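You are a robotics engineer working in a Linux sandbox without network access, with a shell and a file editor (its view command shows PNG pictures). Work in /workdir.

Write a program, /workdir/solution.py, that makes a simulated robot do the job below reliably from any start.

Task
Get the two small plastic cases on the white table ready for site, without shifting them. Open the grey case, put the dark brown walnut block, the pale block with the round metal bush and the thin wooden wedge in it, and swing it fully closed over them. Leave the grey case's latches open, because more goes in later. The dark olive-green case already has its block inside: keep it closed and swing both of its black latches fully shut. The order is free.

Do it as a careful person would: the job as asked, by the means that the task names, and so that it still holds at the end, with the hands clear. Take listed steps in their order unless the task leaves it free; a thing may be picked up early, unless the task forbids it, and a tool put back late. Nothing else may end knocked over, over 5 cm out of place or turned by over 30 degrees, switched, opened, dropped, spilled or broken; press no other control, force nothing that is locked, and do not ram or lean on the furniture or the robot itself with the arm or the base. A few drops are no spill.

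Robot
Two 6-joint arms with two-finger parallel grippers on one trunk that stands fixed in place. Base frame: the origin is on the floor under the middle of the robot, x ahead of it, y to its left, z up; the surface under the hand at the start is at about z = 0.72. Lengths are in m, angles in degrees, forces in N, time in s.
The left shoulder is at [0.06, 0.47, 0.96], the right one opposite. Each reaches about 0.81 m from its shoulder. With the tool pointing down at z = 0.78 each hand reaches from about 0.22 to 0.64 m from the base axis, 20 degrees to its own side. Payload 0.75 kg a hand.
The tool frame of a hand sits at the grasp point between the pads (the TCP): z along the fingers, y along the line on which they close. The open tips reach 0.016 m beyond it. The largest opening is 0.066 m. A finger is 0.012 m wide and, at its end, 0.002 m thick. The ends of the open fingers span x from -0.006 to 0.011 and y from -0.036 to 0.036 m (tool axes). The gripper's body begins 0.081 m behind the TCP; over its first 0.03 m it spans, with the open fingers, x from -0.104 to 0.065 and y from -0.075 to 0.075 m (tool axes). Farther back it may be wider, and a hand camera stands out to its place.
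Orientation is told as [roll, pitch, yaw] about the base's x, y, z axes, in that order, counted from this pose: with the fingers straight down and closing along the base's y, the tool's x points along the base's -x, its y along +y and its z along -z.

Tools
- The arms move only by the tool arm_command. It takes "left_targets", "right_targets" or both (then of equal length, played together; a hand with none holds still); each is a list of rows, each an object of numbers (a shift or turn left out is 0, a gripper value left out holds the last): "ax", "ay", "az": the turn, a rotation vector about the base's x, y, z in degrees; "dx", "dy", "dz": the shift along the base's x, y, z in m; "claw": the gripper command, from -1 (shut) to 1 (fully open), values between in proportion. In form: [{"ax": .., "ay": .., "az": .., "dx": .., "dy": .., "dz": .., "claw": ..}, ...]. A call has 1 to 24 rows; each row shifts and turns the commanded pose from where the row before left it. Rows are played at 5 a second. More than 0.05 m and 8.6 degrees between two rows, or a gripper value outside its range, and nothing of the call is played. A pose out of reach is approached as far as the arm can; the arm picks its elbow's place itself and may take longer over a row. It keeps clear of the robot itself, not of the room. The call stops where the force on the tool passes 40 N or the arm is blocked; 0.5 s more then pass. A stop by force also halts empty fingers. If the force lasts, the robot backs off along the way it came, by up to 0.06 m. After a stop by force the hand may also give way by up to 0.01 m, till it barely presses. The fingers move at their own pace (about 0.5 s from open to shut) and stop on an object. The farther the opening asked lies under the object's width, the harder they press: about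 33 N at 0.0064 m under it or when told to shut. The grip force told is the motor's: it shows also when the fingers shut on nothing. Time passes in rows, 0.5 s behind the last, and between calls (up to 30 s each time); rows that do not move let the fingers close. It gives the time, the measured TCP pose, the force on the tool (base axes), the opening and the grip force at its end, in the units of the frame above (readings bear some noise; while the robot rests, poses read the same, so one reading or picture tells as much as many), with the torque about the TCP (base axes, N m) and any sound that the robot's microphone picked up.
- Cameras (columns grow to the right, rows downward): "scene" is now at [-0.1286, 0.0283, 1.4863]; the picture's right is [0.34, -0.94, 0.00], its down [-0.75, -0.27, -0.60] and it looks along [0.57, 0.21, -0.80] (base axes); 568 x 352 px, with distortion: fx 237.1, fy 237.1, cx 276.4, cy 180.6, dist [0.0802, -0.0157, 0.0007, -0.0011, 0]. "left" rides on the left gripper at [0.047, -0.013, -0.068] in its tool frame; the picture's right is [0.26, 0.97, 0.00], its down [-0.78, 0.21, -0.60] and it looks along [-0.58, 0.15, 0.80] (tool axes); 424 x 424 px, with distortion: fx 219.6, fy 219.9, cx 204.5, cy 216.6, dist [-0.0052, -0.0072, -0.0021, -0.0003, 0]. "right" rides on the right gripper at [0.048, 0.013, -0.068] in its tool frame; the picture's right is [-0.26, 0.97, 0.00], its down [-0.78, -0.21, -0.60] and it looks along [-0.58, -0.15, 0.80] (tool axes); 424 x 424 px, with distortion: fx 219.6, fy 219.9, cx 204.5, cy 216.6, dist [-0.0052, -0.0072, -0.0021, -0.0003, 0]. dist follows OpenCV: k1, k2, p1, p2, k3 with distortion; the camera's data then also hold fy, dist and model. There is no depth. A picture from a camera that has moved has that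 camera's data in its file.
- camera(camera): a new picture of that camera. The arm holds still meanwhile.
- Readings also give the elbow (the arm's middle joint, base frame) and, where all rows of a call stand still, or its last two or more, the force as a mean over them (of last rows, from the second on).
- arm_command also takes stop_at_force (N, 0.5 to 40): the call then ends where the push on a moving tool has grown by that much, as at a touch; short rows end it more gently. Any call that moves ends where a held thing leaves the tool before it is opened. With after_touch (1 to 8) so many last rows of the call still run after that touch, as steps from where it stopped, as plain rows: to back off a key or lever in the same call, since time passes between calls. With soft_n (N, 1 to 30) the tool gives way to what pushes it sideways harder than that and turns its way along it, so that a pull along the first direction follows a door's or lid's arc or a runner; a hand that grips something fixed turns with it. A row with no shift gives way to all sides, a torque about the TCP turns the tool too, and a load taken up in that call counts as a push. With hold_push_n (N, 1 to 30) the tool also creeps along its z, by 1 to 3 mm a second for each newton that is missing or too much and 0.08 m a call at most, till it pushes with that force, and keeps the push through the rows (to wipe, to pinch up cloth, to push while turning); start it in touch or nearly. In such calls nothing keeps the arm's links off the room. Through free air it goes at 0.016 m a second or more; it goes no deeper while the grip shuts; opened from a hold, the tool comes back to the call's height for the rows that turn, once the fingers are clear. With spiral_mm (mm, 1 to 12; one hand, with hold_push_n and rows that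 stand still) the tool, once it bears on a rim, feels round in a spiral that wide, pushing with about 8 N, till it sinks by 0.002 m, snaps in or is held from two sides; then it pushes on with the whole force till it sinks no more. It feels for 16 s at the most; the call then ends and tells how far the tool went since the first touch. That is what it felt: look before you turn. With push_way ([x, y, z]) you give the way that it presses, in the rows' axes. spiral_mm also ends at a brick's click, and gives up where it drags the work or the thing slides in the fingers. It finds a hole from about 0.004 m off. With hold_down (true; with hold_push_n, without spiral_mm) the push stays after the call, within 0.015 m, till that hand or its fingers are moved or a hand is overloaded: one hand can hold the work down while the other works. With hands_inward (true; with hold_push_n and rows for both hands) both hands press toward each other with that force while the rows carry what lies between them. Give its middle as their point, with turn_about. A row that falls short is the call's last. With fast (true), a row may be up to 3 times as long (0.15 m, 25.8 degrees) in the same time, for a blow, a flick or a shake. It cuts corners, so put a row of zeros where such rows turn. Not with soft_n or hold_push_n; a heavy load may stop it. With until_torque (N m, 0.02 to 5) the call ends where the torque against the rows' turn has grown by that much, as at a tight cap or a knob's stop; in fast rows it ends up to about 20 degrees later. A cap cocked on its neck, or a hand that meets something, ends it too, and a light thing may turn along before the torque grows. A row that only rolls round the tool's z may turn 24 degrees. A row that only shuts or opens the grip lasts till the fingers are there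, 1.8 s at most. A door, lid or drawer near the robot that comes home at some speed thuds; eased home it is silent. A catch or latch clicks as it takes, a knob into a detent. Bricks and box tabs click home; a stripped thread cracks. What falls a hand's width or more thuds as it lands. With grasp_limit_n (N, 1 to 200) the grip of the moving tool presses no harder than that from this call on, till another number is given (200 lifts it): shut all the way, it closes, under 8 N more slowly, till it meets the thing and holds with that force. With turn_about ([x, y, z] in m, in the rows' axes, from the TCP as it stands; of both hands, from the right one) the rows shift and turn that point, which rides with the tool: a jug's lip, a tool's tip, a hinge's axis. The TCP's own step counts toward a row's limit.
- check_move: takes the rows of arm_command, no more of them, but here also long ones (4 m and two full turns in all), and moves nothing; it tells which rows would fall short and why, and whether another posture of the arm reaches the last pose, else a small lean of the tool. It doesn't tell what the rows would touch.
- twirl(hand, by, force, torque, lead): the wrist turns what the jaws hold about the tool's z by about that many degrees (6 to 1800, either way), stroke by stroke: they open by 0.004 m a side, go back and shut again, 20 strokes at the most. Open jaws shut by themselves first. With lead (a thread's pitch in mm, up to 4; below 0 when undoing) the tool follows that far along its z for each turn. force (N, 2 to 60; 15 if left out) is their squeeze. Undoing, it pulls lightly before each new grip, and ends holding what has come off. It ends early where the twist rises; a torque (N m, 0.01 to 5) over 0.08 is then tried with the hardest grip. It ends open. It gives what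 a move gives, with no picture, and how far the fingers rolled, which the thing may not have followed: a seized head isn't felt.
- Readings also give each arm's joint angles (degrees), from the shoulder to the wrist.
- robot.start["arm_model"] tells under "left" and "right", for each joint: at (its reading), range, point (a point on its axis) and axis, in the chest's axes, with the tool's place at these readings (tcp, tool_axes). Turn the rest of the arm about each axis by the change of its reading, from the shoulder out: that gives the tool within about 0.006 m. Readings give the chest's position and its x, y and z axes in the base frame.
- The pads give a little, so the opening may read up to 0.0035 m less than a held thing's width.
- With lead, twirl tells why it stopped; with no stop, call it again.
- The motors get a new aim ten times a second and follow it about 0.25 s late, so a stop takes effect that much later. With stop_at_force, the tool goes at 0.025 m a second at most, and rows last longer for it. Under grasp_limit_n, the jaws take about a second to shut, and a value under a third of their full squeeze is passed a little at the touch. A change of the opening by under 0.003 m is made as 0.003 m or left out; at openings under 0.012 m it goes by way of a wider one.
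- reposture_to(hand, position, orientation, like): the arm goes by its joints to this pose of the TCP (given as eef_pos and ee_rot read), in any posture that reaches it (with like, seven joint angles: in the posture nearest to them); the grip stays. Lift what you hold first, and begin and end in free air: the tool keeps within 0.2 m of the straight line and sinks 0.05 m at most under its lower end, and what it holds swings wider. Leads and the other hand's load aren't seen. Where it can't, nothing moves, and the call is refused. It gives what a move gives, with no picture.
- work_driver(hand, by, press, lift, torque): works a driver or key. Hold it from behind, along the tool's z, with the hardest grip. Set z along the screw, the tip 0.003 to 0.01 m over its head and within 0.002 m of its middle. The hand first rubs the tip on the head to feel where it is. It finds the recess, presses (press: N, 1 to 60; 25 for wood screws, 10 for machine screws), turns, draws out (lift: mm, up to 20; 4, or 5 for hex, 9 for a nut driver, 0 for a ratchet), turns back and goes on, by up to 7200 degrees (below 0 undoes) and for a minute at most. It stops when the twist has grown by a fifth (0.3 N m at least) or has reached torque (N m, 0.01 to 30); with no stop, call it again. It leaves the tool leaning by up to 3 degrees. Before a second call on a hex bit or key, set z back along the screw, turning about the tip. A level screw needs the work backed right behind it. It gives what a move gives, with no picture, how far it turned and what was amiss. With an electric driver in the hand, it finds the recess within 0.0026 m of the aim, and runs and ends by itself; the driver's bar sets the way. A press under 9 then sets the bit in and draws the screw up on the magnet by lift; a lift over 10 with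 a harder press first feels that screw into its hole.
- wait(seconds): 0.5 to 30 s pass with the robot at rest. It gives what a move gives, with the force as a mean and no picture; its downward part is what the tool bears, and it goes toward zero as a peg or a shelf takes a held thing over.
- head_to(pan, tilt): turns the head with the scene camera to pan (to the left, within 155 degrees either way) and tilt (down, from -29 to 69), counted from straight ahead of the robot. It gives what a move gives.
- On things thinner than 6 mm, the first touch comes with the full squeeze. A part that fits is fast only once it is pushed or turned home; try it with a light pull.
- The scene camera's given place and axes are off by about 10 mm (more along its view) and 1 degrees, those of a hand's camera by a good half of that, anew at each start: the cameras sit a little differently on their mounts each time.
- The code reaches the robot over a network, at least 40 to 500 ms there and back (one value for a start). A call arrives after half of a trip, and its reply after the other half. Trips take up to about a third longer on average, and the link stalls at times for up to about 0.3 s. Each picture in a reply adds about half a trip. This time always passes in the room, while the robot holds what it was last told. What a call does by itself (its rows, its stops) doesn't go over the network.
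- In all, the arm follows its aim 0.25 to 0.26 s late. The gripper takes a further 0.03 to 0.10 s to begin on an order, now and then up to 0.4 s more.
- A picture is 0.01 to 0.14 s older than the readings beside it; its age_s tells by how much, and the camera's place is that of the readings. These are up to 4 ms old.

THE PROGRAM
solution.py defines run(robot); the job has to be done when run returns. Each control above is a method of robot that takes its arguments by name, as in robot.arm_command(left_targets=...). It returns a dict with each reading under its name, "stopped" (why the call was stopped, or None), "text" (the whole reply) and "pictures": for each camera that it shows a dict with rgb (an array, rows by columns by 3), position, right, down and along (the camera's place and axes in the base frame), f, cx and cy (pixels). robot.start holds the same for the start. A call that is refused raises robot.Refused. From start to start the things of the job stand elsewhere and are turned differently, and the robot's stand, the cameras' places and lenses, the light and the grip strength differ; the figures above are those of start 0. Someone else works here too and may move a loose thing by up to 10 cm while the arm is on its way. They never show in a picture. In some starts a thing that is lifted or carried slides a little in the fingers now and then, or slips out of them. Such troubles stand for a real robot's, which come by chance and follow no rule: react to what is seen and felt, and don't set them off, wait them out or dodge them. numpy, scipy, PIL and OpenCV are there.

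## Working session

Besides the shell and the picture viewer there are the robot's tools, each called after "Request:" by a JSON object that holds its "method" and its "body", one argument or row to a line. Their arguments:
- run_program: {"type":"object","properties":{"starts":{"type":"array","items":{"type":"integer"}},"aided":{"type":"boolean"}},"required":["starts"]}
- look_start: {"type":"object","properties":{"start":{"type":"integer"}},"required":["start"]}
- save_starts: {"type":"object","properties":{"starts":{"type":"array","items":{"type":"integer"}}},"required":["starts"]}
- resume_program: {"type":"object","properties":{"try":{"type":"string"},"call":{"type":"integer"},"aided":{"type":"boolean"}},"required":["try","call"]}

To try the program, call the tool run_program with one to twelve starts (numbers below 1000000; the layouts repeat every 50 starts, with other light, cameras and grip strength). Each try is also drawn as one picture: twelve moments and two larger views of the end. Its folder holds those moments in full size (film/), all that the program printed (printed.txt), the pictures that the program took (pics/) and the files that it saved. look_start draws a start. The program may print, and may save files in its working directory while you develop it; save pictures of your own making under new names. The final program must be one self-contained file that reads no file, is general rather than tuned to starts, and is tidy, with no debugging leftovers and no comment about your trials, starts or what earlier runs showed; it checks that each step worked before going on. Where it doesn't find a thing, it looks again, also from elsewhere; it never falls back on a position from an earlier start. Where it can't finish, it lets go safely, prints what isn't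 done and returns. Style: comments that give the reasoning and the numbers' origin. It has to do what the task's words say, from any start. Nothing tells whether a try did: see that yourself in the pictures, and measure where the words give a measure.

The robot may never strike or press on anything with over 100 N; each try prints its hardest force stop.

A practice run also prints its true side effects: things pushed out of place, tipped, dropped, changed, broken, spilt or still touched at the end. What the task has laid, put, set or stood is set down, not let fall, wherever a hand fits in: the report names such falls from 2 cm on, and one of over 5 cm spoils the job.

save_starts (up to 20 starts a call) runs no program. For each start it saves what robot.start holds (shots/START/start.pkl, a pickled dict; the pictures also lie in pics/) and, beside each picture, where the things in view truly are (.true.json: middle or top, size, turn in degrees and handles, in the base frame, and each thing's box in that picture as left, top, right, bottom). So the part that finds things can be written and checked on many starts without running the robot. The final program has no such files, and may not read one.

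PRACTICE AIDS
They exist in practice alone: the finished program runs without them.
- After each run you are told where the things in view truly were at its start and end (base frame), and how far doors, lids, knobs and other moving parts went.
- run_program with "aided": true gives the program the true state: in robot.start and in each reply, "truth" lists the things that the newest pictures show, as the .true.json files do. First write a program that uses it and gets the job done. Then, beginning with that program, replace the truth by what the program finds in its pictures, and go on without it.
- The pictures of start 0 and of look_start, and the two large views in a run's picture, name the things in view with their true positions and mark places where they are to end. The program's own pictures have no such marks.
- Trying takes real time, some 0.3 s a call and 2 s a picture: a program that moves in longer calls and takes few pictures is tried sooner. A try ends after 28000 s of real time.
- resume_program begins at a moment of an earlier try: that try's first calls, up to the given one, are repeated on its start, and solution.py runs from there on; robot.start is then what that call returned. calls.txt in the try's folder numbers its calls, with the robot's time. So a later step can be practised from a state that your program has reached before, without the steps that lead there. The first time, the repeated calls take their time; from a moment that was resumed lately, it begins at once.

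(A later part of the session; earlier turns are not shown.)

```bash
cd /workdir && ls runs | tail -3 && cat dev/final.py && python3 dev/final.py && wc -l solution.py && python3 -m pyflakes solution.py 2>&1 | head; grep -n "def choose" -A32 solution.py; grep -n "def approach" -A24 solution.py
```

```text
048_start40
048_start41
048_start44
import glob,re
text=''.join(open(f).read() for f in sorted(glob.glob('/workdir/src/*.py')))
text=''.join(l for l in text.splitlines(True) if not re.match(r'\s*(note|mark)\(',l))
open('/workdir/solution.py','w').write(text)
compile(text,'solution.py','exec')
for n,l in enumerate(text.split('\n'),1):
    if len(l)>120: print(n,len(l),l.strip()[:110])
print(len(text.split('\n')),'lines')
1156 121 options.append(((length - shift[0] / 2) / 8 - overhead, shift))     # short, and not towards the table's edge
1294 121 INSIDE_VIEWS = [((-0.20, -0.04, 0.10), (0, 0, 80)), ((-0.20, 0.05, 0.10), (0, 0, -80)), ((-0.22, 0, 0.10), (0,
1692 124 and clearance(hand_at(turned, arm.gap) + forearm_at(arm, arm.solve(turned)), self.obstacles(piece)) > 0.02):
1809 lines
1808 solution.py
python3.13: No module named pyflakes
1591:    def choose(self):
1592-        """The next piece and how to take hold of it.
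1593-
1594-        They go in the order of the list, except that one which cramps an earlier one may go before
1595-        it. If the fingers still don't fit in well beside a piece, it is pushed clear first.
1596-        """
1597-        loose = [piece for piece in self.loose() if piece.pose is not None]
1598-        for piece in self.loose():      # nothing is set down on a piece that may lie in the case unseen
1599-            if piece.pose is None and (not loose or self.searches < 2):
1600-                self.searches += 1
1601-                raise Trouble(f"the {piece.name} is nowhere to be seen")
1602-        plan = functools.lru_cache(None)(
1603-            lambda piece: best_grasp(self.left, piece, self.free_spots(piece), self.obstacles(piece)))
1604-        for piece in loose:
1605-            neighbours = [other for other in loose
1606-                          if other is not piece and clearance(piece.solids(), other.solids()) < 0.03]
1607-            for first in [piece] + neighbours:
1608-                grasp = plan(first)
1609-                if grasp and grasp.room > 0.0035 and (grasp.cost < 3 or not neighbours):
1610-                    return first, grasp
1611-            grasp = best_push(self.left, piece, self.obstacles(piece), self.edge) or plan(piece)
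1612-            if grasp:
1613-                return piece, grasp
1614-        for piece in filter(self.is_packed, loose):
1615-            piece.fallen = False
1616-            raise Trouble(f"the {piece.name} fell into the case, and there is no room to lift it and set it down")
1617-        raise Trouble(f"there is no room to grasp the {loose[0].name}")
1618-
1619-    def approach(self, piece, grasp):
1620-        """Bring the open hand over a piece. Returns False if things have been moved and the plan is out of date."""
1621-        arm = self.left
1622-        self.travel(arm, backed(joined(piece.pose, grasp.hold), grasp.looks[0]), claw=grasp.gap)
1623-        for length in grasp.looks:
1619:    def approach(self, piece, grasp):
1620-        """Bring the open hand over a piece. Returns False if things have been moved and the plan is out of date."""
1621-        arm = self.left
1622-        self.travel(arm, backed(joined(piece.pose, grasp.hold), grasp.looks[0]), claw=grasp.gap)
1623-        for length in grasp.looks:
1624-            arm.reach(backed(joined(piece.pose, grasp.hold), length), 0.002, pace=0.015)
1625-            views, changed = [arm.look()], False
1626-            for thing in [piece] + [other for other in self.loose() if other is not piece and other.pose is not None]:
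1627-                strength, pose = follow_piece(views, thing, self.obstacles(thing))
1628-                if strength < thing.least and thing is piece:
1629-                    raise Trouble(f"the {piece.name} doesn't show where it was")
1630-                far = strength > thing.least + 0.05 * (thing is not piece) and apart(pose, thing.pose) > 0.012
1631-                if thing is piece or far and np.linalg.norm(pose[0] - piece.pose[0]) < 0.13:
1632-                    thing.pose, changed = pose, changed or far
1633-            if changed:
1634-                arm.go(backed(arm.pose, grasp.looks[0] + 0.005 - length))
1635-                return False
1636-        return True
1637-
1638-    def holds(self, grasp):
1639-        """The pads give a little, so the opening reads up to 3.5 mm less than the width."""
1640-        return grasp.width - 0.005 < self.left.gap < grasp.width + 0.003
1641-
1642-    def go_down(self, piece, grasp):
1643-        """Take the fingers down beside a piece, feeling for what may be in their way. Returns the tool's pose."""
```

```bash
cd /workdir && ls src dev && wc -l src/* solution.py && python3 dev/final.py
```

```text
dev:
a.txt
b.txt
base0.py
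build.py
c.txt
collect.py
dbg.py
digest.py
drop.py
e1.py
e2.py
e3.py
e4.py
e5.py
e50.py
e51.py
e52.py
e53.py
e54.py
e55.py
e56.py
e57.py
e58.py
e6.py
e60.py
e61.py
e62.py
e63.py
e64.py
e65.py
e7.py
e8.py
ed.py
final.py
final_039.py
kin.py
lib.py
log3.pkl
log4.pkl
m1.png
m2.png
mont.py
mounts.pkl
mounts2.pkl
mounts3.pkl
ov.py
pm.py
sfm.py
sfm0.pkl
spy.py
src_039
summ.py
t1.py
t10.py
t11.py
t12.py
t13.py
t14.py
t15.py
t16.py
t17.py
t18.py
t19.py
t2.py
t20.py
t21.py
t22.py
t23.py
t24.py
t25.py
t26.py
t27.py
t28.py
t29.py
t3.py
t30.py
t31.py
t32.py
t33.py
t34.py
t35.py
t36.py
t37.py
t38.py
t39.py
t4.py
t40.py
t41.py
t42.py
t43.py
t44.py
t45.py
t46.py
t47.py
t48.py
t49.py
t5.py
t50.py
t6.py
t60.py
t61.py
t62.py
t63.py
t64.py
t7.py
t8.py
t9.py
x1.py
x1a.py
x2.py
x3.py
x4.py

src:
00_head.py
10_arm.py
20_view.py
30_shapes.py
40_calib.py
50_find.py
60_plan.py
70_job.py
    14 src/00_head.py
   299 src/10_arm.py
   113 src/20_view.py
   193 src/30_shapes.py
   183 src/40_calib.py
   235 src/50_find.py
   241 src/60_plan.py
   548 src/70_job.py
  1808 solution.py
  3634 total
1156 121 options.append(((length - shift[0] / 2) / 8 - overhead, shift))     # short, and not towards the table's edge
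1294 121 INSIDE_VIEWS = [((-0.20, -0.04, 0.10), (0, 0, 80)), ((-0.20, 0.05, 0.10), (0, 0, -80)), ((-0.22, 0, 0.10), (0,
1692 124 and clearance(hand_at(turned, arm.gap) + forearm_at(arm, arm.solve(turned)), self.obstacles(piece)) > 0.02):
1809 lines
```

```bash
cd /workdir && cat dev/final.py && cat dev/ed.py && sed -n 1,200p solution.py
```

```text
import glob,re
text=''.join(open(f).read() for f in sorted(glob.glob('/workdir/src/*.py')))
text=''.join(l for l in text.splitlines(True) if not re.match(r'\s*(note|mark)\(',l))
open('/workdir/solution.py','w').write(text)
compile(text,'solution.py','exec')
for n,l in enumerate(text.split('\n'),1):
    if len(l)>120: print(n,len(l),l.strip()[:110])
print(len(text.split('\n')),'lines')
def edit(p, *pairs):
    p='/workdir/'+p; s=open(p).read()
    for a,b in pairs:
        assert s.count(a)==1,(s.count(a),a); s=s.replace(a,b)
    open(p,'w').write(s)
def between(p,a,b,new):
    p='/workdir/'+p; s=open(p).read(); assert s.count(a)==1,(s.count(a),a); i=s.index(a); j=s.index(b,i+1) if b else len(s); open(p,'w').write(s[:i]+new+s[j:])
"""Pack three wooden pieces into the grey case and close it, and latch the olive case.

The arms read their poses several degrees wrong, while the jaws clear a block by only 3 mm a side.
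So the program first takes pictures with both hand cameras from many places, and calibrates the
arms on them. It finds the cases and the pieces by fitting the edges of their shapes to these
pictures, and fits them again from close by before it touches one.

The right hand swings the olive case's latches shut. The left hand opens the grey case, sets the
pieces down in it and closes it. The cases are light and stand loose, so lid and latches are led
along their arcs. Each step is checked by picture, grip or sound; after one that fails, the hand
draws back, looks the table over again and goes on from what it sees.

A pose is a pair (place, axes) in the base frame. Lengths are in m, except where mm are named.
"""
import contextlib
import copy
import functools
import itertools

import cv2
import numpy as np
from scipy.ndimage import gaussian_filter1d
from scipy.spatial import ConvexHull
from scipy.spatial.transform import Rotation

UP = np.array([0.0, 0.0, 1.0])
TOOL_DOWN = np.diag([-1.0, 1.0, -1.0])      # the tool's axes at roll = pitch = yaw = 0
FULL_GAP = 0.066                            # the jaws' largest opening and the table's height, as the task gives them
TABLE = 0.72


class Trouble(Exception):
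    """A step that did not work; the text says what was seen."""


def turn(vector):
    """Rotation matrix of a rotation vector in radians."""
    return cv2.Rodrigues(np.asarray(vector, float))[0]


def turn_between(a, b):
    """Rotation vector, in radians, that takes the axes a to the axes b."""
    return Rotation.from_matrix(b @ a.T).as_rotvec()


def about(axis, degrees):
    return turn(np.eye(3)["xyz".index(axis)] * np.radians(degrees))


def tool_axes(roll=0.0, pitch=0.0, yaw=0.0):
    return about("z", yaw) @ about("y", pitch) @ about("x", roll) @ TOOL_DOWN


def unit(v):
    return v / np.maximum(np.linalg.norm(v, axis=-1, keepdims=True), 1e-12)


def joined(a, b):
    """The pose b, given in the frame a."""
    return a[0] + a[1] @ b[0], a[1] @ b[1]


def inverted(pose):
    return -pose[1].T @ pose[0], pose[1].T


def raised(pose, height):
    return pose[0] + height * UP, pose[1]


def backed(pose, length):
    """A tool pose drawn back along the fingers."""
    return pose[0] - length * pose[1][:, 2], pose[1]


def apart(a, b):
    """How far two poses differ, at the most, for points 0.05 m from their origin."""
    return np.linalg.norm(a[0] - b[0]) + 0.05 * np.linalg.norm(turn_between(a[1], b[1]))


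def cross(a, b):
    """np.cross, without its overhead on small arrays."""
    return a[..., [1, 2, 0]] * b[..., [2, 0, 1]] - a[..., [2, 0, 1]] * b[..., [1, 2, 0]]


def steps(a, b, length, angle):
    """Poses from a (left out) to b, no more than that length and angle apart."""
    shift, spin = b[0] - a[0], turn_between(a[1], b[1])
    count = int(np.ceil(max(np.linalg.norm(shift) / length, np.linalg.norm(spin) / angle, 1e-3)))
    return [(a[0] + shift * k / count, turn(spin * k / count) @ a[1]) for k in range(1, count + 1)]


# ---------------------------------------------------------------- the arms

class Arm:
    """One arm, worked in true poses.

    The motors' readings differ from the true joint angles by fixed offsets, and the hand's
    camera sits off its nominal mount. Both are found by calibrate(); from then on every pose
    that goes in or out of this class is a true one.
    """

    JOINTS = [0, 1, 3, 4, 5, 6]             # the third entry of the readings is no joint

    def __init__(self, robot, side):
        self.robot, self.side = robot, side
        start = robot.start
        model = start["arm_model"][side]
        chest, chest_axes = np.array(start["chest position"]), np.array(start["chest axes"])
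        self.at = np.radians(model["at"])[self.JOINTS]
        self.limits = np.radians(model["range"])[self.JOINTS]
        self.points = chest + np.array(model["point"])[self.JOINTS] @ chest_axes
        self.axes = unit(np.array(model["axis"])[self.JOINTS] @ chest_axes)
        self.tcp = chest + np.array(model["tcp"]) @ chest_axes
        self.tool = Rotation.from_matrix((np.array(model["tool_axes"]) @ chest_axes).T).as_matrix()
        self.offsets = np.zeros(6)
        self.take(start)
        self.command = self.read
        self.sag = np.zeros(6)              # shift and turn by which the command must lead, besides the play
        self.lead, self.slack = np.zeros(6), np.zeros(6)    # each joint's last lead, and its play beyond the usual
        place, axes = camera_pose(start["pictures"][side])
        self.nominal_mount = (self.read[1].T @ (place - self.read[0]), self.read[1].T @ axes)
        self.mount = self.nominal_mount
        self.white = np.zeros(3)            # the table's colour in this hand's camera
        self.clarity = 0.9                  # how strongly edges show in it, against a good camera
        self.heard = ""

    def forward(self, q):
        """Tool place and axes, and each joint's point and axis, at the joint angles q."""
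        axes, shift, points, ways = np.eye(3), np.zeros(3), [], []
        for point, axis, angle in zip(self.points, self.axes, q - self.at):
            points.append(axes @ point + shift)
            ways.append(axes @ axis)
            axes = axes @ turn(axis * angle)
            shift = points[-1] - axes @ point
        return axes @ self.tcp + shift, axes @ self.tool, np.array(points), np.array(ways)

    def inverse(self, place, axes, q):
        """Joint angles near q for a tool pose (damped Newton steps), and whether they reach it."""
        q = q.copy()
        for _ in range(40):
            p, r, points, ways = self.forward(q)
            error = np.r_[place - p, 0.2 * turn_between(r, axes)]
            if np.abs(error).max() < 1e-5:
                return q, True
            jacobian = np.r_[cross(ways, p - points).T, 0.2 * ways.T]
            step = np.linalg.solve(jacobian.T @ jacobian + 1e-6 * np.eye(6), jacobian.T @ error)
            q += step * min(1.0, 0.3 / np.abs(step).max())
        return q, False

    def take(self, reply):
        """Take the readings of a reply."""
        self.reply = reply
        self.read = (np.array(reply[self.side + "_eef_pos"]), tool_axes(*reply[self.side + "_ee_rot"]))
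        rounded = np.radians(reply[self.side + "_joint angles"])[self.JOINTS]
        self.q = self.polish(*self.read, rounded)
        self.gap = reply[self.side + "_finger_gap"]

    def polish(self, place, axes, q):
        """The angles are told to 0.1 degree only; the pose is finer, except near a singularity."""
        finer, reached = self.inverse(place, axes, q)
        return finer if reached and np.abs(finer - q).max() < 0.1 else q

    @property
    def pose(self):
        return self.forward(self.q + self.offsets)[:2]

    def solve(self, pose, near=None):
        """True joint angles for a pose, or None if it is out of reach or at a joint's end.

        Without near, the posture is the usual one, with the elbow up and the wrist not flipped.
        """
        if near is None:
            wrist = pose[0] - 0.2 * pose[1][:, 2] - self.points[0]
            heading = np.arctan2(wrist[1], wrist[0]) * self.axes[0, 2]
            near = np.r_[heading, np.radians([15, 85, 0, 70, 0])]
            _, axes, _, ways = self.forward(near)
            near[5] = turn_between(axes, pose[1]) @ ways[5]
        q, reached = self.inverse(*pose, near)
        q[5] = (q[5] + np.pi) % (2 * np.pi) - np.pi
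        room = np.minimum(q - self.offsets - self.limits[:, 0], self.limits[:, 1] - q + self.offsets)
        return q if reached and room.min() > 0.04 else None

    def play(self, q):
        """How far friction lets each joint trail its command, as measured on moves through free air.

        At the shoulder it grows with the load, that is, with how far out the hand is.
        """
        place, axes = self.forward(q)[:2]
        out = np.linalg.norm((place - 0.1 * axes[:, 2] - self.points[1])[:2])
        return np.maximum(np.radians([0.15, 0.38 + 1.5 * out, 0.38, 0.12, 0.2, 0.18]) + self.slack, 0.001)

    def send(self, rows, **options):
        reply = self.robot.arm_command(**{self.side + "_targets": rows}, **options)
        self.take(reply)
        self.heard += str(reply.get("heard", ""))
        return reply["stopped"] or next((key for key in reply if "out of reach" in key), None)

    def move(self, *poses, pace=0.03, claw=None, free=True, **options):
        """Take the tool through these poses by at most pace (m) a row. Returns why it stopped, or None.
```

```bash
cd /workdir && cat src/60_plan.py
```

```text
# ---------------------------------------------------------------- planning

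# Choices are weighed by costs that add up: 1 is a slight drawback, 4 and more a last resort.
CARRY = 0.095       # a lift that takes a piece from the table or the case's floor 0.02 m over the rim


def hand_at(pose, gap):
    return moved(hand(round(gap, 3)), *pose)


def forearm_at(arm, q):
    points = arm.forward(q)[2]
    along = unit(points[3] - points[4])
    side = unit(cross(UP, along))
    return [FOREARM.moved(points[4], np.c_[along, side, cross(along, side)])]


def strain(arm, pose):
    """How awkward a pose is: 0 if easy, inf if out of reach, more with the wrist's axes in line or the elbow stretched.

    With the elbow bent by 45 degrees or less, friction alone reads 30 to 40 N, which can stop a move.
    """
    q = arm.solve(pose)
    if q is None:
        return np.inf
    elbow, wrist = np.degrees(q[[2, 4]])
    return np.inf if elbow < 25 or wrist < 6 else max(max(70 - elbow, 0) ** 2 / 20 ** 2, (20 - wrist) / 14)


def rest_frame(piece):
    """Axes along, across and up for the face that a piece lies on, in its own frame, and its half sizes along them."""
    rests = [about("x", angle) for angle in (0, 90, 180, 270)]
    if piece.name == "bushed block":        # the only one that fits under the lid on its end
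        rests += [about("y", 90), about("y", 270)]
    rest = max(rests, key=lambda r: (piece.pose[1] @ r)[2, 2])
    return rest, np.abs(rest.T @ piece.size) / 2


class Grasp:
    """A way to hold a piece: the tool's pose in the piece's frame, the width held, and what that costs.

    With no width, the fingers are shut and stand beside the piece, to push it.
    """

    def __init__(self, hold, width, depth, cost):
        self.hold, self.width, self.cost = hold, width, cost
        self.depth = depth                                  # of the fingertips under the piece's top
        self.gap = min(width + 0.016, FULL_GAP) if width else 0.05      # on the way in, and for the pictures,
        self.looks = (0.07, depth + 0.012) if width else (0.09,)        # which are taken from so far back
        self.release = min(width + 0.008, FULL_GAP)
        self.tool = self.room = self.shift = None           # filled in by best_grasp or best_push


def grasps(piece):
    """All grasps that are worth a try, the best first: upright, deep and at the centre of mass."""
    rest, half = rest_frame(piece)
    thin, outline, every = piece.name == "wedge", piece.shape[0].points @ rest, []
    offsets, depths = np.arange(-48, 49, 6) / 1000, [2 * half[2] - 0.003] if thin else [0.03, 0.02]
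    for offset, tilt, depth, flip in itertools.product(offsets, range(-40, 41, 10), depths, (0, 180)):
        along = piece.middle + offset
        if -half[0] + 0.011 < along < (0.005 if thin else half[0] - 0.011):     # the wedge's thin end is too low
            axes = about("y", tilt) @ about("z", flip) @ TOOL_DOWN
            tip = np.array([along + (0 if thin else 0.016 * axes[0, 2]), 0, half[2] - depth])
            width = np.ptp(outline[np.abs(outline[:, 0] - tip[0]) < 0.006, 1])
            every.append(Grasp((rest @ (tip - axes @ FINGERTIP), rest @ axes), width, depth,
                               (offset / 0.02) ** 2 + (tilt / 30) ** 2 + (depth < depths[0])))
    if piece.name == "bushed block" and piece.pose[1][2, 2] > 0.9:
        for yaw in range(0, 360, 30):       # by the rim of its bush, if there is no room beside it
            axes = about("z", yaw) @ TOOL_DOWN
            every.append(Grasp((np.array([0, 0, 0.026]) - axes @ FINGERTIP, axes), 0.028, 0.018, 4))
    return sorted(every, key=lambda grasp: grasp.cost)


def spots(piece, case, others):
    """Places on the case's floor, 8 mm clear of its walls and the others, as (cost, pose)."""
    rest, thin = rest_frame(piece)[0], piece.name == "wedge"
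    grid = np.stack(np.meshgrid(np.arange(-0.255, -0.03, 0.006), np.arange(-0.075, 0.076, 0.006)), -1).reshape(-1, 2)
    found = []
    for yaw in (0, 180, 90, 270):
        own = all_corners(piece.shape) @ rest @ about("z", yaw).T
        low, high = grid + own.min(0)[:2], grid + own.max(0)[:2]
        room = np.minimum(low - INSIDE[:, 0], INSIDE[:, 1] - high).min(1)
        for solid in others:
            corners = case.local(solid.corners)[:, :2]
            room = np.minimum(room, np.maximum(corners.min(0) - high, low - corners.max(0)).max(1))
        axes = case.frame[1] @ about("z", yaw) @ rest.T
        found += [(np.sum(((spot - piece.home) / 0.02) ** 2) + 3 * (yaw % 180 > 0) + 2 * (yaw == 180 and thin),
                   (case.at(np.r_[spot, FLOOR - own[:, 2].min()]), axes)) for spot in grid[room > 0.008]]
    return found


def spots_on(block, wedge):
    """Places for the wedge on top of a block, for when the fingers no longer fit in beside the blocks."""
    (rest, half), (own, thickness) = rest_frame(block), rest_frame(wedge)
    rise = half[2] + thickness[2]
    if rise > 0.036:                        # it would stand out over the rim
        return []
    return [(6, joined(block.pose, (rest @ UP * rise, rest @ about("z", yaw) @ own.T))) for yaw in (0, 180)]


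def squeeze(room, enough):
    """The cost of having less room than enough."""
    return np.inf if room < 0.001 else 8 * max(1 - room / enough, 0) ** 2 + (room < enough)


def swept(piece, a, b, obstacles):
    """A piece's clearance on the way from one shift to another."""
    return clearance([Solid(np.r_[s.corners + a, s.corners + b], 0.01) for s in piece.solids()], obstacles)


def way_out(piece, obstacles):
    """The first move of a lift: off the table, and sideways if an open latch or the like overhangs the piece."""
    lift, options = 0.004 * UP, []
    least = min(swept(piece, lift, lift, obstacles) - 0.001, 0.005)
    for length, angle in [(0, 0), *itertools.product((0.008, 0.016, 0.024), range(0, 360, 30))]:
        shift = lift + about("z", angle) @ [length, 0, 0]
        if swept(piece, lift, shift, obstacles) >= least:
            overhead = min(swept(piece, shift, shift + CARRY * UP, obstacles), 0.006)
            options.append(((length - shift[0] / 2) / 8 - overhead, shift))     # short, and not towards the table's edge
    return min(options, key=lambda option: option[0])[1]


def best_spot(arm, hold, gap, free, obstacles, limit=np.inf):
    """The cheapest of the free spots that the hand, holding a piece so, can go down to: (cost, pose)."""
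    best, tried = (limit, None), 0
    for cost, spot in free:
        if cost >= best[0] or tried > 60:
            break
        tool = joined(spot, hold)
        wrist = tool[0] - 0.2 * tool[1][:, 2]
        if np.linalg.norm(wrist - arm.points[1]) > 0.595:   # the arm's length from shoulder to wrist
            continue
        tried += 1
        room = clearance(hand_at(tool, gap), obstacles)
        if cost + squeeze(room, 0.012) < best[0]:
            room = min(room, *(clearance(hand_at(raised(tool, rise), gap), obstacles) for rise in (0.05, CARRY)))
            cost += squeeze(room, 0.012) + 2 * max(strain(arm, tool), strain(arm, raised(tool, CARRY)))
            best = min(best, (cost, spot), key=lambda option: option[0])
    return best


def best_grasp(arm, piece, free, obstacles):
    """The grasp that serves best both for picking the piece up and for setting it down, or None."""
    best, bush, shift = (np.inf, None), piece.solids()[1:], way_out(piece, obstacles)
    for grasp in grasps(piece):
        if not free or grasp.cost + free[0][0] >= best[0]:
            break
        tool = joined(piece.pose, grasp.hold)
        grasp.cost += 3 * sum(apart(tool, failed) < 0.015 for failed in piece.failed)
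        room = clearance(hand_at(tool, grasp.gap), obstacles)
        if grasp.cost + squeeze(room, 0.008) >= best[0] or clearance(hand_at(tool, grasp.gap), bush) < 0.006:
            continue
        lifted = [(tool[0] + shift + rise * UP, tool[1]) for rise in (0, 0.015, 0.03, 0.05, CARRY)]
        ends = tool, backed(tool, 0.07), lifted[-1]
        awkward = max(strain(arm, pose) for pose in ends)
        if awkward == np.inf:
            continue
        room = min(room, *(clearance(forearm_at(arm, arm.solve(pose)), obstacles) - 0.002 for pose in ends),
                   *(clearance(hand_at(backed(tool, length), grasp.gap), obstacles) for length in (0.02, 0.045, 0.07)),
                   *(clearance(hand_at(pose, grasp.width), obstacles) for pose in lifted))
        cost = grasp.cost + squeeze(room, 0.008) + 2 * awkward
        if cost + free[0][0] < best[0]:
            more, spot = best_spot(arm, grasp.hold, grasp.release, free, obstacles, best[0] - cost)
            if spot is not None:
                grasp.tool, grasp.room, grasp.shift = tool, room, shift
                best = cost + more, grasp
    return best[1]


def push_point(piece, way):
    """Where the fingertips go for a level push through a piece's centre of mass, which doesn't turn it.

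    None if the face that they meet there is so oblique (over 33 degrees) that they would slide off.
    """
    body, middle = piece.solids()[0], piece.pose[0] + piece.middle * piece.pose[1][:, 0]
    middle[2] = max(body.bounds[1, 2] - 0.017, body.bounds[0, 2] + 0.005)
    planes = body.planes[body.planes[:, :3] @ way < -0.01]
    lengths = (planes[:, :3] @ middle + planes[:, 3]) / (planes[:, :3] @ way)
    if planes[lengths.argmin(), :3] @ way > -0.84:
        return None
    return middle - lengths.min() * way - 0.002 * UP


def push_shifts(piece, obstacles, edge):
    """Shifts after which there is more room for an upright grasp of a piece, as (cost, shift), the best first.

    They are short, because a piece that is pushed at one point strays from the line more and more.
    """
    holds, found = grasps(piece)[:2], []

    def cramp(shift):
        pose = piece.pose[0] + shift, piece.pose[1]
        room = max(clearance(hand_at(joined(pose, grasp.hold), grasp.gap), obstacles) for grasp in holds)
        return max(0.012 - room, 0) / 0.002

    now, least = cramp(0), min(clearance(piece.solids(), obstacles) - 0.002, 0.004)
    for way in (about("z", angle)[:, 0] for angle in range(0, 360, 5)):
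        options = []
        for length in (0.012, 0.02, 0.03, 0.045, 0.06, 0.08, 0.1) if push_point(piece, way) is not None else ():
            margin = piece.pose[0][0] + length * way[0] - edge      # of its middle, from the table's edge
            if swept(piece, 0, length * way, obstacles) < least or margin < 0.025 and way[0] < 0:
                break
            left = cramp(length * way)
            if left < min(now - 1.5, 6):                            # the fingers fit in, with 3 mm more than now
                options.append((left + length / 0.04 + max(0.05 - margin, 0) / 0.01, min(length, 0.045) * way))
        found += sorted(options, key=lambda option: option[0])[:1]
    return sorted(found, key=lambda option: option[0])


def best_push(arm, piece, obstacles, edge):
    """The best way to push a cramped piece towards where the fingers fit in beside it, or None.

    The fingers may lean by as much as they taper, which lets them down along a wall; as a last
    resort they may brush it.
    """
    best, own, leans = (np.inf, None), piece.solids(), (0, -11, 11, -22, 22)
    stances = sorted(((roll ** 2 + pitch ** 2) / 25 ** 2 + abs(yaw) / 180, roll, pitch, yaw)
                     for roll, pitch, yaw in itertools.product(leans, leans, range(-135, 181, 45)))
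    for first, shift in push_shifts(piece, obstacles, edge):
        way, point = unit(shift), push_point(piece, unit(shift))
        for more, roll, pitch, yaw in stances:
            if first + more >= best[0]:
                break
            axes = tool_axes(roll, pitch) @ about("z", -yaw)
            tool = point - 0.004 * way - axes @ FINGERTIP, axes
            for _ in range(4):                  # back from the piece, till the fingers' flank is clear of it
                tool = tool[0] - (0.0015 - clearance(hand_at(tool, 0), own)) * way, axes
            cost = first + more + 3 * sum(apart(tool, failed) < 0.015 for failed in piece.failed)
            if cost + squeeze(clearance(hand_at(tool, 0), obstacles) + 0.002, 0.008) >= best[0]:
                continue
            push = Grasp(joined(inverted(piece.pose), tool), 0, own[0].bounds[1, 2] - point[2], cost)
            poses = [tool] + steps(tool, (tool[0] + shift, axes), 0.02, 1)
            poses += [backed(pose, length) for pose in (poses[0], poses[-1]) for length in (0.02, 0.045, *push.looks)]
            cost += 2 * max(strain(arm, pose) for pose in poses)
            if cost < best[0] and clearance(hand_at(backed(tool, *push.looks), push.gap), obstacles + own) > 0.005:
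                room = min(clearance(hand_at(pose, 0) + forearm_at(arm, arm.solve(pose)), obstacles) for pose in poses)
                push.tool, push.room, push.shift = tool, room, shift
                best = min(best, (cost + squeeze(room + 0.002, 0.008), push), key=lambda option: option[0])
    return best[1]
```

```bash
cd /workdir && sed -n 1,290p src/70_job.py
```

```text
# ---------------------------------------------------------------- the job

# Tool places and [roll, pitch, yaw] for looking over the table. They turn each joint both ways,
# which the calibration needs. The last of each list is where that hand waits.
SURVEY = {
    "left": [((0.33, 0.25, 1.00), (0, 15, -15)), ((0.44, 0.25, 0.96), (0, 25, -15)),
             ((0.44, 0.36, 0.96), (0, 12, -50)), ((0.32, 0.36, 1.05), (-15, 5, -30)),
             ((0.27, 0.28, 0.93), (0, -12, 0)), ((0.30, 0.14, 0.97), (12, 5, 15)),
             ((0.38, 0.12, 0.96), (15, 5, 45)), ((0.33, 0.12, 1.04), (0, 12, -20)),
             ((0.30, 0.36, 1.02), (0, 10, 0))],
    "right": [((0.33, -0.09, 1.02), (0, 12, 15)), ((0.40, -0.12, 0.97), (0, 18, 15)),
              ((0.40, -0.24, 0.98), (0, 12, 50)), ((0.32, -0.24, 1.07), (15, 5, 30)),
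              ((0.26, -0.12, 0.95), (0, -12, 0)), ((0.28, -0.02, 0.99), (-5, 5, -15)),
              ((0.34, 0.00, 0.98), (8, -5, -40)), ((0.30, -0.32, 1.02), (0, 10, 20))]}
# The same in the open grey case's frame, for looking at the foot of its walls.
INSIDE_VIEWS = [((-0.20, -0.04, 0.10), (0, 0, 80)), ((-0.20, 0.05, 0.10), (0, 0, -80)), ((-0.22, 0, 0.10), (0, 0, -150))]
LID_OPEN = 82       # the lid's weight is over the hinge here, and it is still clear of what stands behind
LID_SHUT = 1.2      # a picture tells the lid's angle to about a degree
CASE_SEEN = 0.42    # a case's edges have a strength of 0.5 to 0.6 where it stands
LID_SEEN = 0.3      # and an open lid's alone 0.5 to 0.7, with fewer things near to mistake for it


def survey_poses(arm):
    return [(np.array(place), tool_axes(*angles)) for place, angles in SURVEY[arm.side]]


def lever(arm, case, point, slope, gap=FULL_GAP):
    """The tool's pose that has its lower fingertip at a point of the case's frame.

    The jaws stand one over the other and point at the hinge, sloping down by that many degrees.
    Each hand is rolled to the side on which its wrist has room.
    """
    axes = about("y", slope - 90) @ about("z", -90 if arm.side == "left" else 90) @ TOOL_DOWN
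    tip = FINGERTIP - [0, np.sign(axes[2, 1]) * gap / 2, 0]
    return joined(case.frame, (point - axes @ tip, axes))


def fit_case(case, views, guess, spread):
    """The case's state near a guess that may be off by spread (m), and its edges' strength."""
    return fit(views, lambda state: case.put(state).solids(), guess, [spread, spread, min(spread, 0.003), 300 * spread])


def fit_lid(case, views, guesses, trust=0.0):
    """The lid's angle, the shift by which the case shows off its place, and the edges' strength.

    Without the shift, a camera that is 2 mm off would pass for a turn of the lid by 3 degrees.
    A low lid is judged against the case's body; for an upright one, a shift ahead is a turn.
    From close by, the lid's outer edge can pass for its rim, 5 degrees on; so each degree away
    from the angle last seen may be counted against a fit, with trust.
    """
    def fit_from(guess):
        def solids(state):
            other = case.put(case.state + np.r_[state[1:], 0], lid=state[0])
            return other.solids() if guess < 30 else other.lid_solids()

        return fit(views, solids, [guess, 0, 0, 0], [1, 0.003, 0.003, 0.003] if guess < 30 else [2, 1e-6, 0.003, 0.003])

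    state, strength = max(map(fit_from, guesses), key=lambda found: found[1] - trust * abs(found[0][0] - case.lid))
    note("lid", (state * [1, 1000, 1000, 1000]).round(1), round(strength, 2))
    return state[0], state[1:], strength


class Job:
    def __init__(self, robot):
        self.robot = robot
        self.left, self.right = Arm(robot, "left"), Arm(robot, "right")
        self.grey, self.olive = Case("grey case", 74), Case("olive case", 113)
        self.pieces, self.clutter, self.edge, self.searches = pieces(), [], 0.0, 0

    # ------------------------------------------------------------ getting about

    def obstacles(self, without=None):
        things = [self.grey, self.olive] + [piece for piece in self.pieces if piece.pose is not None]
        solids = [solid for thing in things if thing is not without for solid in thing.solids()]
        return [ROBOT_BASE] + self.clutter + solids

    def travel(self, arm, goal, carried=None, claw=None, least=0.003):
        """Go to a pose by the lowest way that is as clear of things as its ends or 0.02 m, else by the clearest."""
        obstacles = self.obstacles(carried) + [TABLE_TOP]
        load = carried.solids(joined(inverted(arm.pose), carried.pose)) if carried else []

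        def room(pose, q):
            moving = hand_at(pose, max(arm.gap, claw or 0)) + moved(load, *pose) + forearm_at(arm, q)
            return clearance(moving, obstacles)

        start, end = arm.pose, arm.solve(goal)
        if end is None or room(goal, end) < least:
            raise Trouble(f"the {arm.side} hand can't get to {goal[0].round(3)}")
        enough = min(0.02, room(start, arm.q + arm.offsets) - 0.002, room(goal, end) - 0.002)
        best = (min(enough, 0.008), None)
        for height, aside in itertools.product((0, 0.86, 0.90, 0.95, 1.0), ([0, 0, 0], [-0.08, 0, 0], [0, -0.08, 0])):
            corners = [(np.r_[place[:2], max(place[2], height)] + aside, axes) for place, axes in (start, goal)]
            way = arm.way(*corners, goal)
            narrowest = min(room(*step) for step in way) if way else -np.inf
            if narrowest >= best[0]:
                best = narrowest, way
            if narrowest >= enough:
                break
        if best[1] is None:
            raise Trouble(f"the {arm.side} hand finds no clear way to {goal[0].round(3)}")
        arm.go(*[pose for pose, _ in best[1]], claw=claw)

    def views_from(self, arm, poses):
        """Pictures from those of the poses that are open to the hand."""
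        views = []
        for pose in poses:
            with contextlib.suppress(Trouble):
                self.travel(arm, pose, claw=FULL_GAP, least=0.02)
                views.append(arm.look())
        return views or [arm.look()]

    def withdraw(self, arm):
        """Let go, and draw the hand back along its fingers if it is down among the things."""
        arm.grip(min(arm.gap + 0.008, FULL_GAP), grasp_limit_n=200)
        if clearance(hand_at(arm.pose, arm.gap), self.obstacles() + [TABLE_TOP]) < 0.025:
            for goal in (backed(arm.pose, 0.07), raised(arm.pose, 0.07)):
                if arm.solve(goal) is not None:
                    arm.move(goal, pace=0.01)
                    return

    # ------------------------------------------------------------ finding things

    def survey(self):
        """Calibrate both arms and find the cases and the pieces; if need be, again from a little higher."""
        arms = [self.left, self.right]
        views = [View(arm, self.robot.start["pictures"][arm.side]) for arm in arms]
        self.right.go(survey_poses(self.right)[-1], claw=FULL_GAP)
        for rise in (0, 0.02, 0.04):
            for arm in arms:
                for pose in survey_poses(arm):
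                    arm.go(raised(pose, rise), pace=0.04, claw=FULL_GAP)
                    views.append(arm.look())
            if calibrate(arms, views) and self.find_case(self.grey, views) and self.find_case(self.olive, views):
                own = [[view for view in views if view.arm is arm] for arm in arms]
                for arm, its, case in zip(arms, own, (self.grey, self.olive)):      # a good camera gives a case 0.6
                    arm.clarity *= fit_case(case, its, case.state, 0.002)[1] / 0.6
                self.clutter, self.edge = tall_things(views, [self.grey, self.olive]), table_edge(views, self.grey)
                self.find_pieces(own[0])
                return
            views = []
        raise Trouble("the cases are nowhere to be seen")

    def find_case(self, case, views):
        """Find a case with its lid as it was last seen; says whether it did."""
        guesses = case_guesses(views, case) if case.lid < 30 else [case.state]
        state, _ = max((fit_case(case, views, guess, 0.006) for guess in guesses), key=lambda found: found[1])
        state, strength = fit_case(case, views, state, 0.002)
        note(case.name, state.round(4), round(strength, 2))
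        if strength > CASE_SEEN:
            case.state = state
        return strength > CASE_SEEN

    def refit_case(self, case, views):
        """Correct a case's place from near views, which share the arm's present error."""
        state, strength = fit_case(case, views, case.state, 0.003)
        note("refit", case.name, ((state - case.state) * [1000, 1000, 1000, 1]).round(1), round(strength, 2))
        if strength < CASE_SEEN:
            raise Trouble(f"the {case.name} doesn't show where it was")
        case.state = state

    def find_pieces(self, views):
        """Search for the loose pieces: the big ones first, so that the wedge isn't taken for a part of them."""
        loose = self.loose()
        for piece in loose:
            piece.pose = None
        for piece in self.pieces:
            if piece not in loose:      # it is in the case, but a falling one may have nudged it
                spread = [0.008, 0.008, 0.002, 0, 0, 8]
                strength, pose = fit_piece(views, piece, piece.pose, spread, self.obstacles(piece))
                piece.pose = pose if strength > piece.least else piece.pose
        for piece in loose[::-1]:
            strength, pose = (find_tumbled if piece.failed else find_piece)(views, piece, self.obstacles())
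            note(piece.name, pose, round(strength, 2), truth_of(piece))
            piece.pose = pose if strength > piece.least else None

    def look_again(self, arm, shift):
        """Find out afresh how things stand on that arm's side, from the first places shifted by so much."""
        views = self.views_from(arm, [(place + shift, axes) for place, axes in survey_poses(arm)])
        if arm is self.right:
            self.find_case(self.olive, views)
            return
        angle, _, strength = fit_lid(self.grey, views, range(0, 106, 7))
        self.grey.lid = max(angle, 0.0) if strength > LID_SEEN else 0.0
        self.find_case(self.grey, views)
        if self.grey.lid > 75:
            views += self.views_from(arm, [joined(self.grey.frame, (place + shift / 2, tool_axes(*angles)))
                                           for place, angles in INSIDE_VIEWS])
        self.find_pieces(views)

    # ------------------------------------------------------------ the olive case's latches

    def shut_latch(self, which):
        """Swing a latch up with the lower fingertip, till it snaps over the lid."""
        arm, case = self.right, self.olive

        def behind(angle, out=0.0):
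            """The tip is just under the latch's tab. While the latch leans out, that tab rests on the sloping pad."""
            off = np.interp(angle, [0, 10, 30, 55, 70], [0.001, 0.0025, 0.0062, 0.0095, 0.0127]) + out
            return lever(arm, case, LATCH_PIVOTS[which] + about("y", -angle) @ [-off, 0, 0.042], 35)

        self.travel(arm, backed(behind(LATCH_OPEN, 0.007), 0.10), claw=FULL_GAP)
        views = [arm.look()]
        arm.reach(backed(behind(LATCH_OPEN, 0.007), 0.04), 0.002)
        self.refit_case(case, views + [arm.look()])
        arm.reach(backed(behind(LATCH_OPEN, 0.007), 0.025), 0.001, pace=0.01)
        arm.go(behind(LATCH_OPEN, 0.007), pace=0.006)
        arm.heard = ""
        for angle in (62, 50, 38, 28, 20, 14, 10, 7, 4, 1, -2):     # small steps at the end, so as not to push the case
            arm.go(behind(angle), pace=0.004)
            if "click" in arm.heard:
                break
        arm.go(behind(angle, 0.01), pace=0.004)
        arm.go(backed(behind(angle, 0.01), 0.04), pace=0.01)
        view, body = arm.look(), case.lid_solids() + moved(case.body + case.front, *case.frame)
        fits = [fit([view], lambda state: case.put(latches=[state[0]] * 2).latch_solids(which), [guess], [2], body)
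                for guess in (0, 12, 25, 40, 55, LATCH_OPEN)]
        seen = max(fits, key=lambda found: found[1])[0][0]
        note("latch", which, angle, [(round(a[0]), round(b, 2)) for a, b in fits])
        if seen > (20 if "click" in arm.heard else 3):              # the picture tells small angles less surely
            case.latches[which] = seen
            raise Trouble("a latch of the olive case has not taken")
        case.latches[which] = 0

    # ------------------------------------------------------------ the grey lid

    def open_lid(self):
        """Lift the lid by its lip with the lower fingertip, along its arc."""
        arm, case = self.left, self.grey
        first = max(case.lid - 1, 0)

        def under_lip(angle, out=0.0):
            """The tip goes in 6 mm under the middle of the lip, and meets it over the first 5 degrees."""
            return lever(arm, case, about("y", angle) @ [-0.2885 - out, 0, 0.001 + 0.006 * min((angle - first) / 5, 1)],
                         np.interp(angle, [20, LID_OPEN], [35, 18]))

        self.travel(arm, backed(under_lip(first, 0.012), 0.08), claw=FULL_GAP)
        views = [arm.look()]
        arm.reach(backed(under_lip(first, 0.012), 0.03), 0.002)
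        self.refit_case(case, views + [arm.look()])
        arm.reach(under_lip(first, 0.014), 0.0008, pace=0.01)
        arm.go(under_lip(first), pace=0.004)
        angles = [first] + [angle for angle in (4, 12, 22, 34, 46, 58, 68, 76, LID_OPEN) if angle > first + 2]
        for a, b in zip(angles, angles[1:]):        # in short moves, each of which corrects the last one's lag
            arm.go(*[under_lip(angle) for angle in np.linspace(a, b, 5)[1:]], pace=0.008)
        arm.go(backed(under_lip(LID_OPEN), 0.03), pace=0.006)
        arm.go(backed(under_lip(LID_OPEN), 0.10))
        angle, _, strength = fit_lid(case, [arm.look()], [LID_OPEN])
        if strength < LID_SEEN:
            raise Trouble("the grey lid has not stayed open")
        case.lid = angle

    def close_lid(self):
        """Pinch the lid's front wall and draw it over; then let it ride down on the lower pad.

        Upright, the lid has to be pulled. Under 55 degrees its weight takes over, and the jaws
        open and turn to the slope at which the finger can be drawn out from under it.
        """
        arm, case, shift = self.left, self.grey, np.zeros(3)

        def under_rim(angle, slope, gap, below=0.0):
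            """The lower pad bears the front wall's inner or outer edge, 0.018 m behind its tip."""
            edge = about("y", angle) @ [-0.276 if angle > slope else -0.2825, 0, 0] + shift * angle / LID_OPEN
            return lever(arm, case, edge + about("y", slope) @ [0.018, 0, -below], slope, gap)

        def round_wall():
            return under_rim(case.lid, 5, 0.04, 0.008)      # the wall and its lip are 0.021 m thick

        self.travel(arm, backed(round_wall(), 0.10), claw=0.04)
        views = [arm.look()]
        arm.reach(backed(round_wall(), 0.045), 0.002)
        angle, shift, strength = fit_lid(case, views + [arm.look()], [case.lid - 5, case.lid, case.lid + 5], 0.01)
        if strength < LID_SEEN:
            raise Trouble("the grey lid doesn't show where it was")
        case.lid = angle
        arm.reach(backed(round_wall(), 0.03), 0.001, pace=0.01)
        arm.go(round_wall(), pace=0.008)
        arm.grip(0, grasp_limit_n=4)                        # lightly, so that the wall can turn between the pads
        note("pinch", arm.gap)
        for angle in np.linspace(case.lid, 56, 5)[1:]:      # erring low presses the case down; high would lift it
            arm.go(under_rim(angle, 5, 0.021), pace=0.008, free=False)
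            note("   pull", arm.gap, ((arm.pose[0] - under_rim(angle, 5, 0.021)[0]) * 1000).round(1), arm.force)
            if arm.gap < 0.01:
                raise Trouble("the grey lid is not between the fingers")
        for angle, slope, gap in zip((53, 50, 46, 42, 36), (8, 14, 22, 30, 35), (0.025, 0.033, 0.045, 0.058, FULL_GAP)):
            arm.go(under_rim(angle, slope, gap), pace=0.008, claw=gap, grasp_limit_n=200)
        for a, b in ((36, 24), (24, 12), (12, 6), (6, 3)):
            arm.go(*[under_rim(angle, 35, FULL_GAP) for angle in np.linspace(a, b, 4)[1:]], pace=0.008)
        # As the finger draws out, the lip slides down its pad till the lid is home.
```

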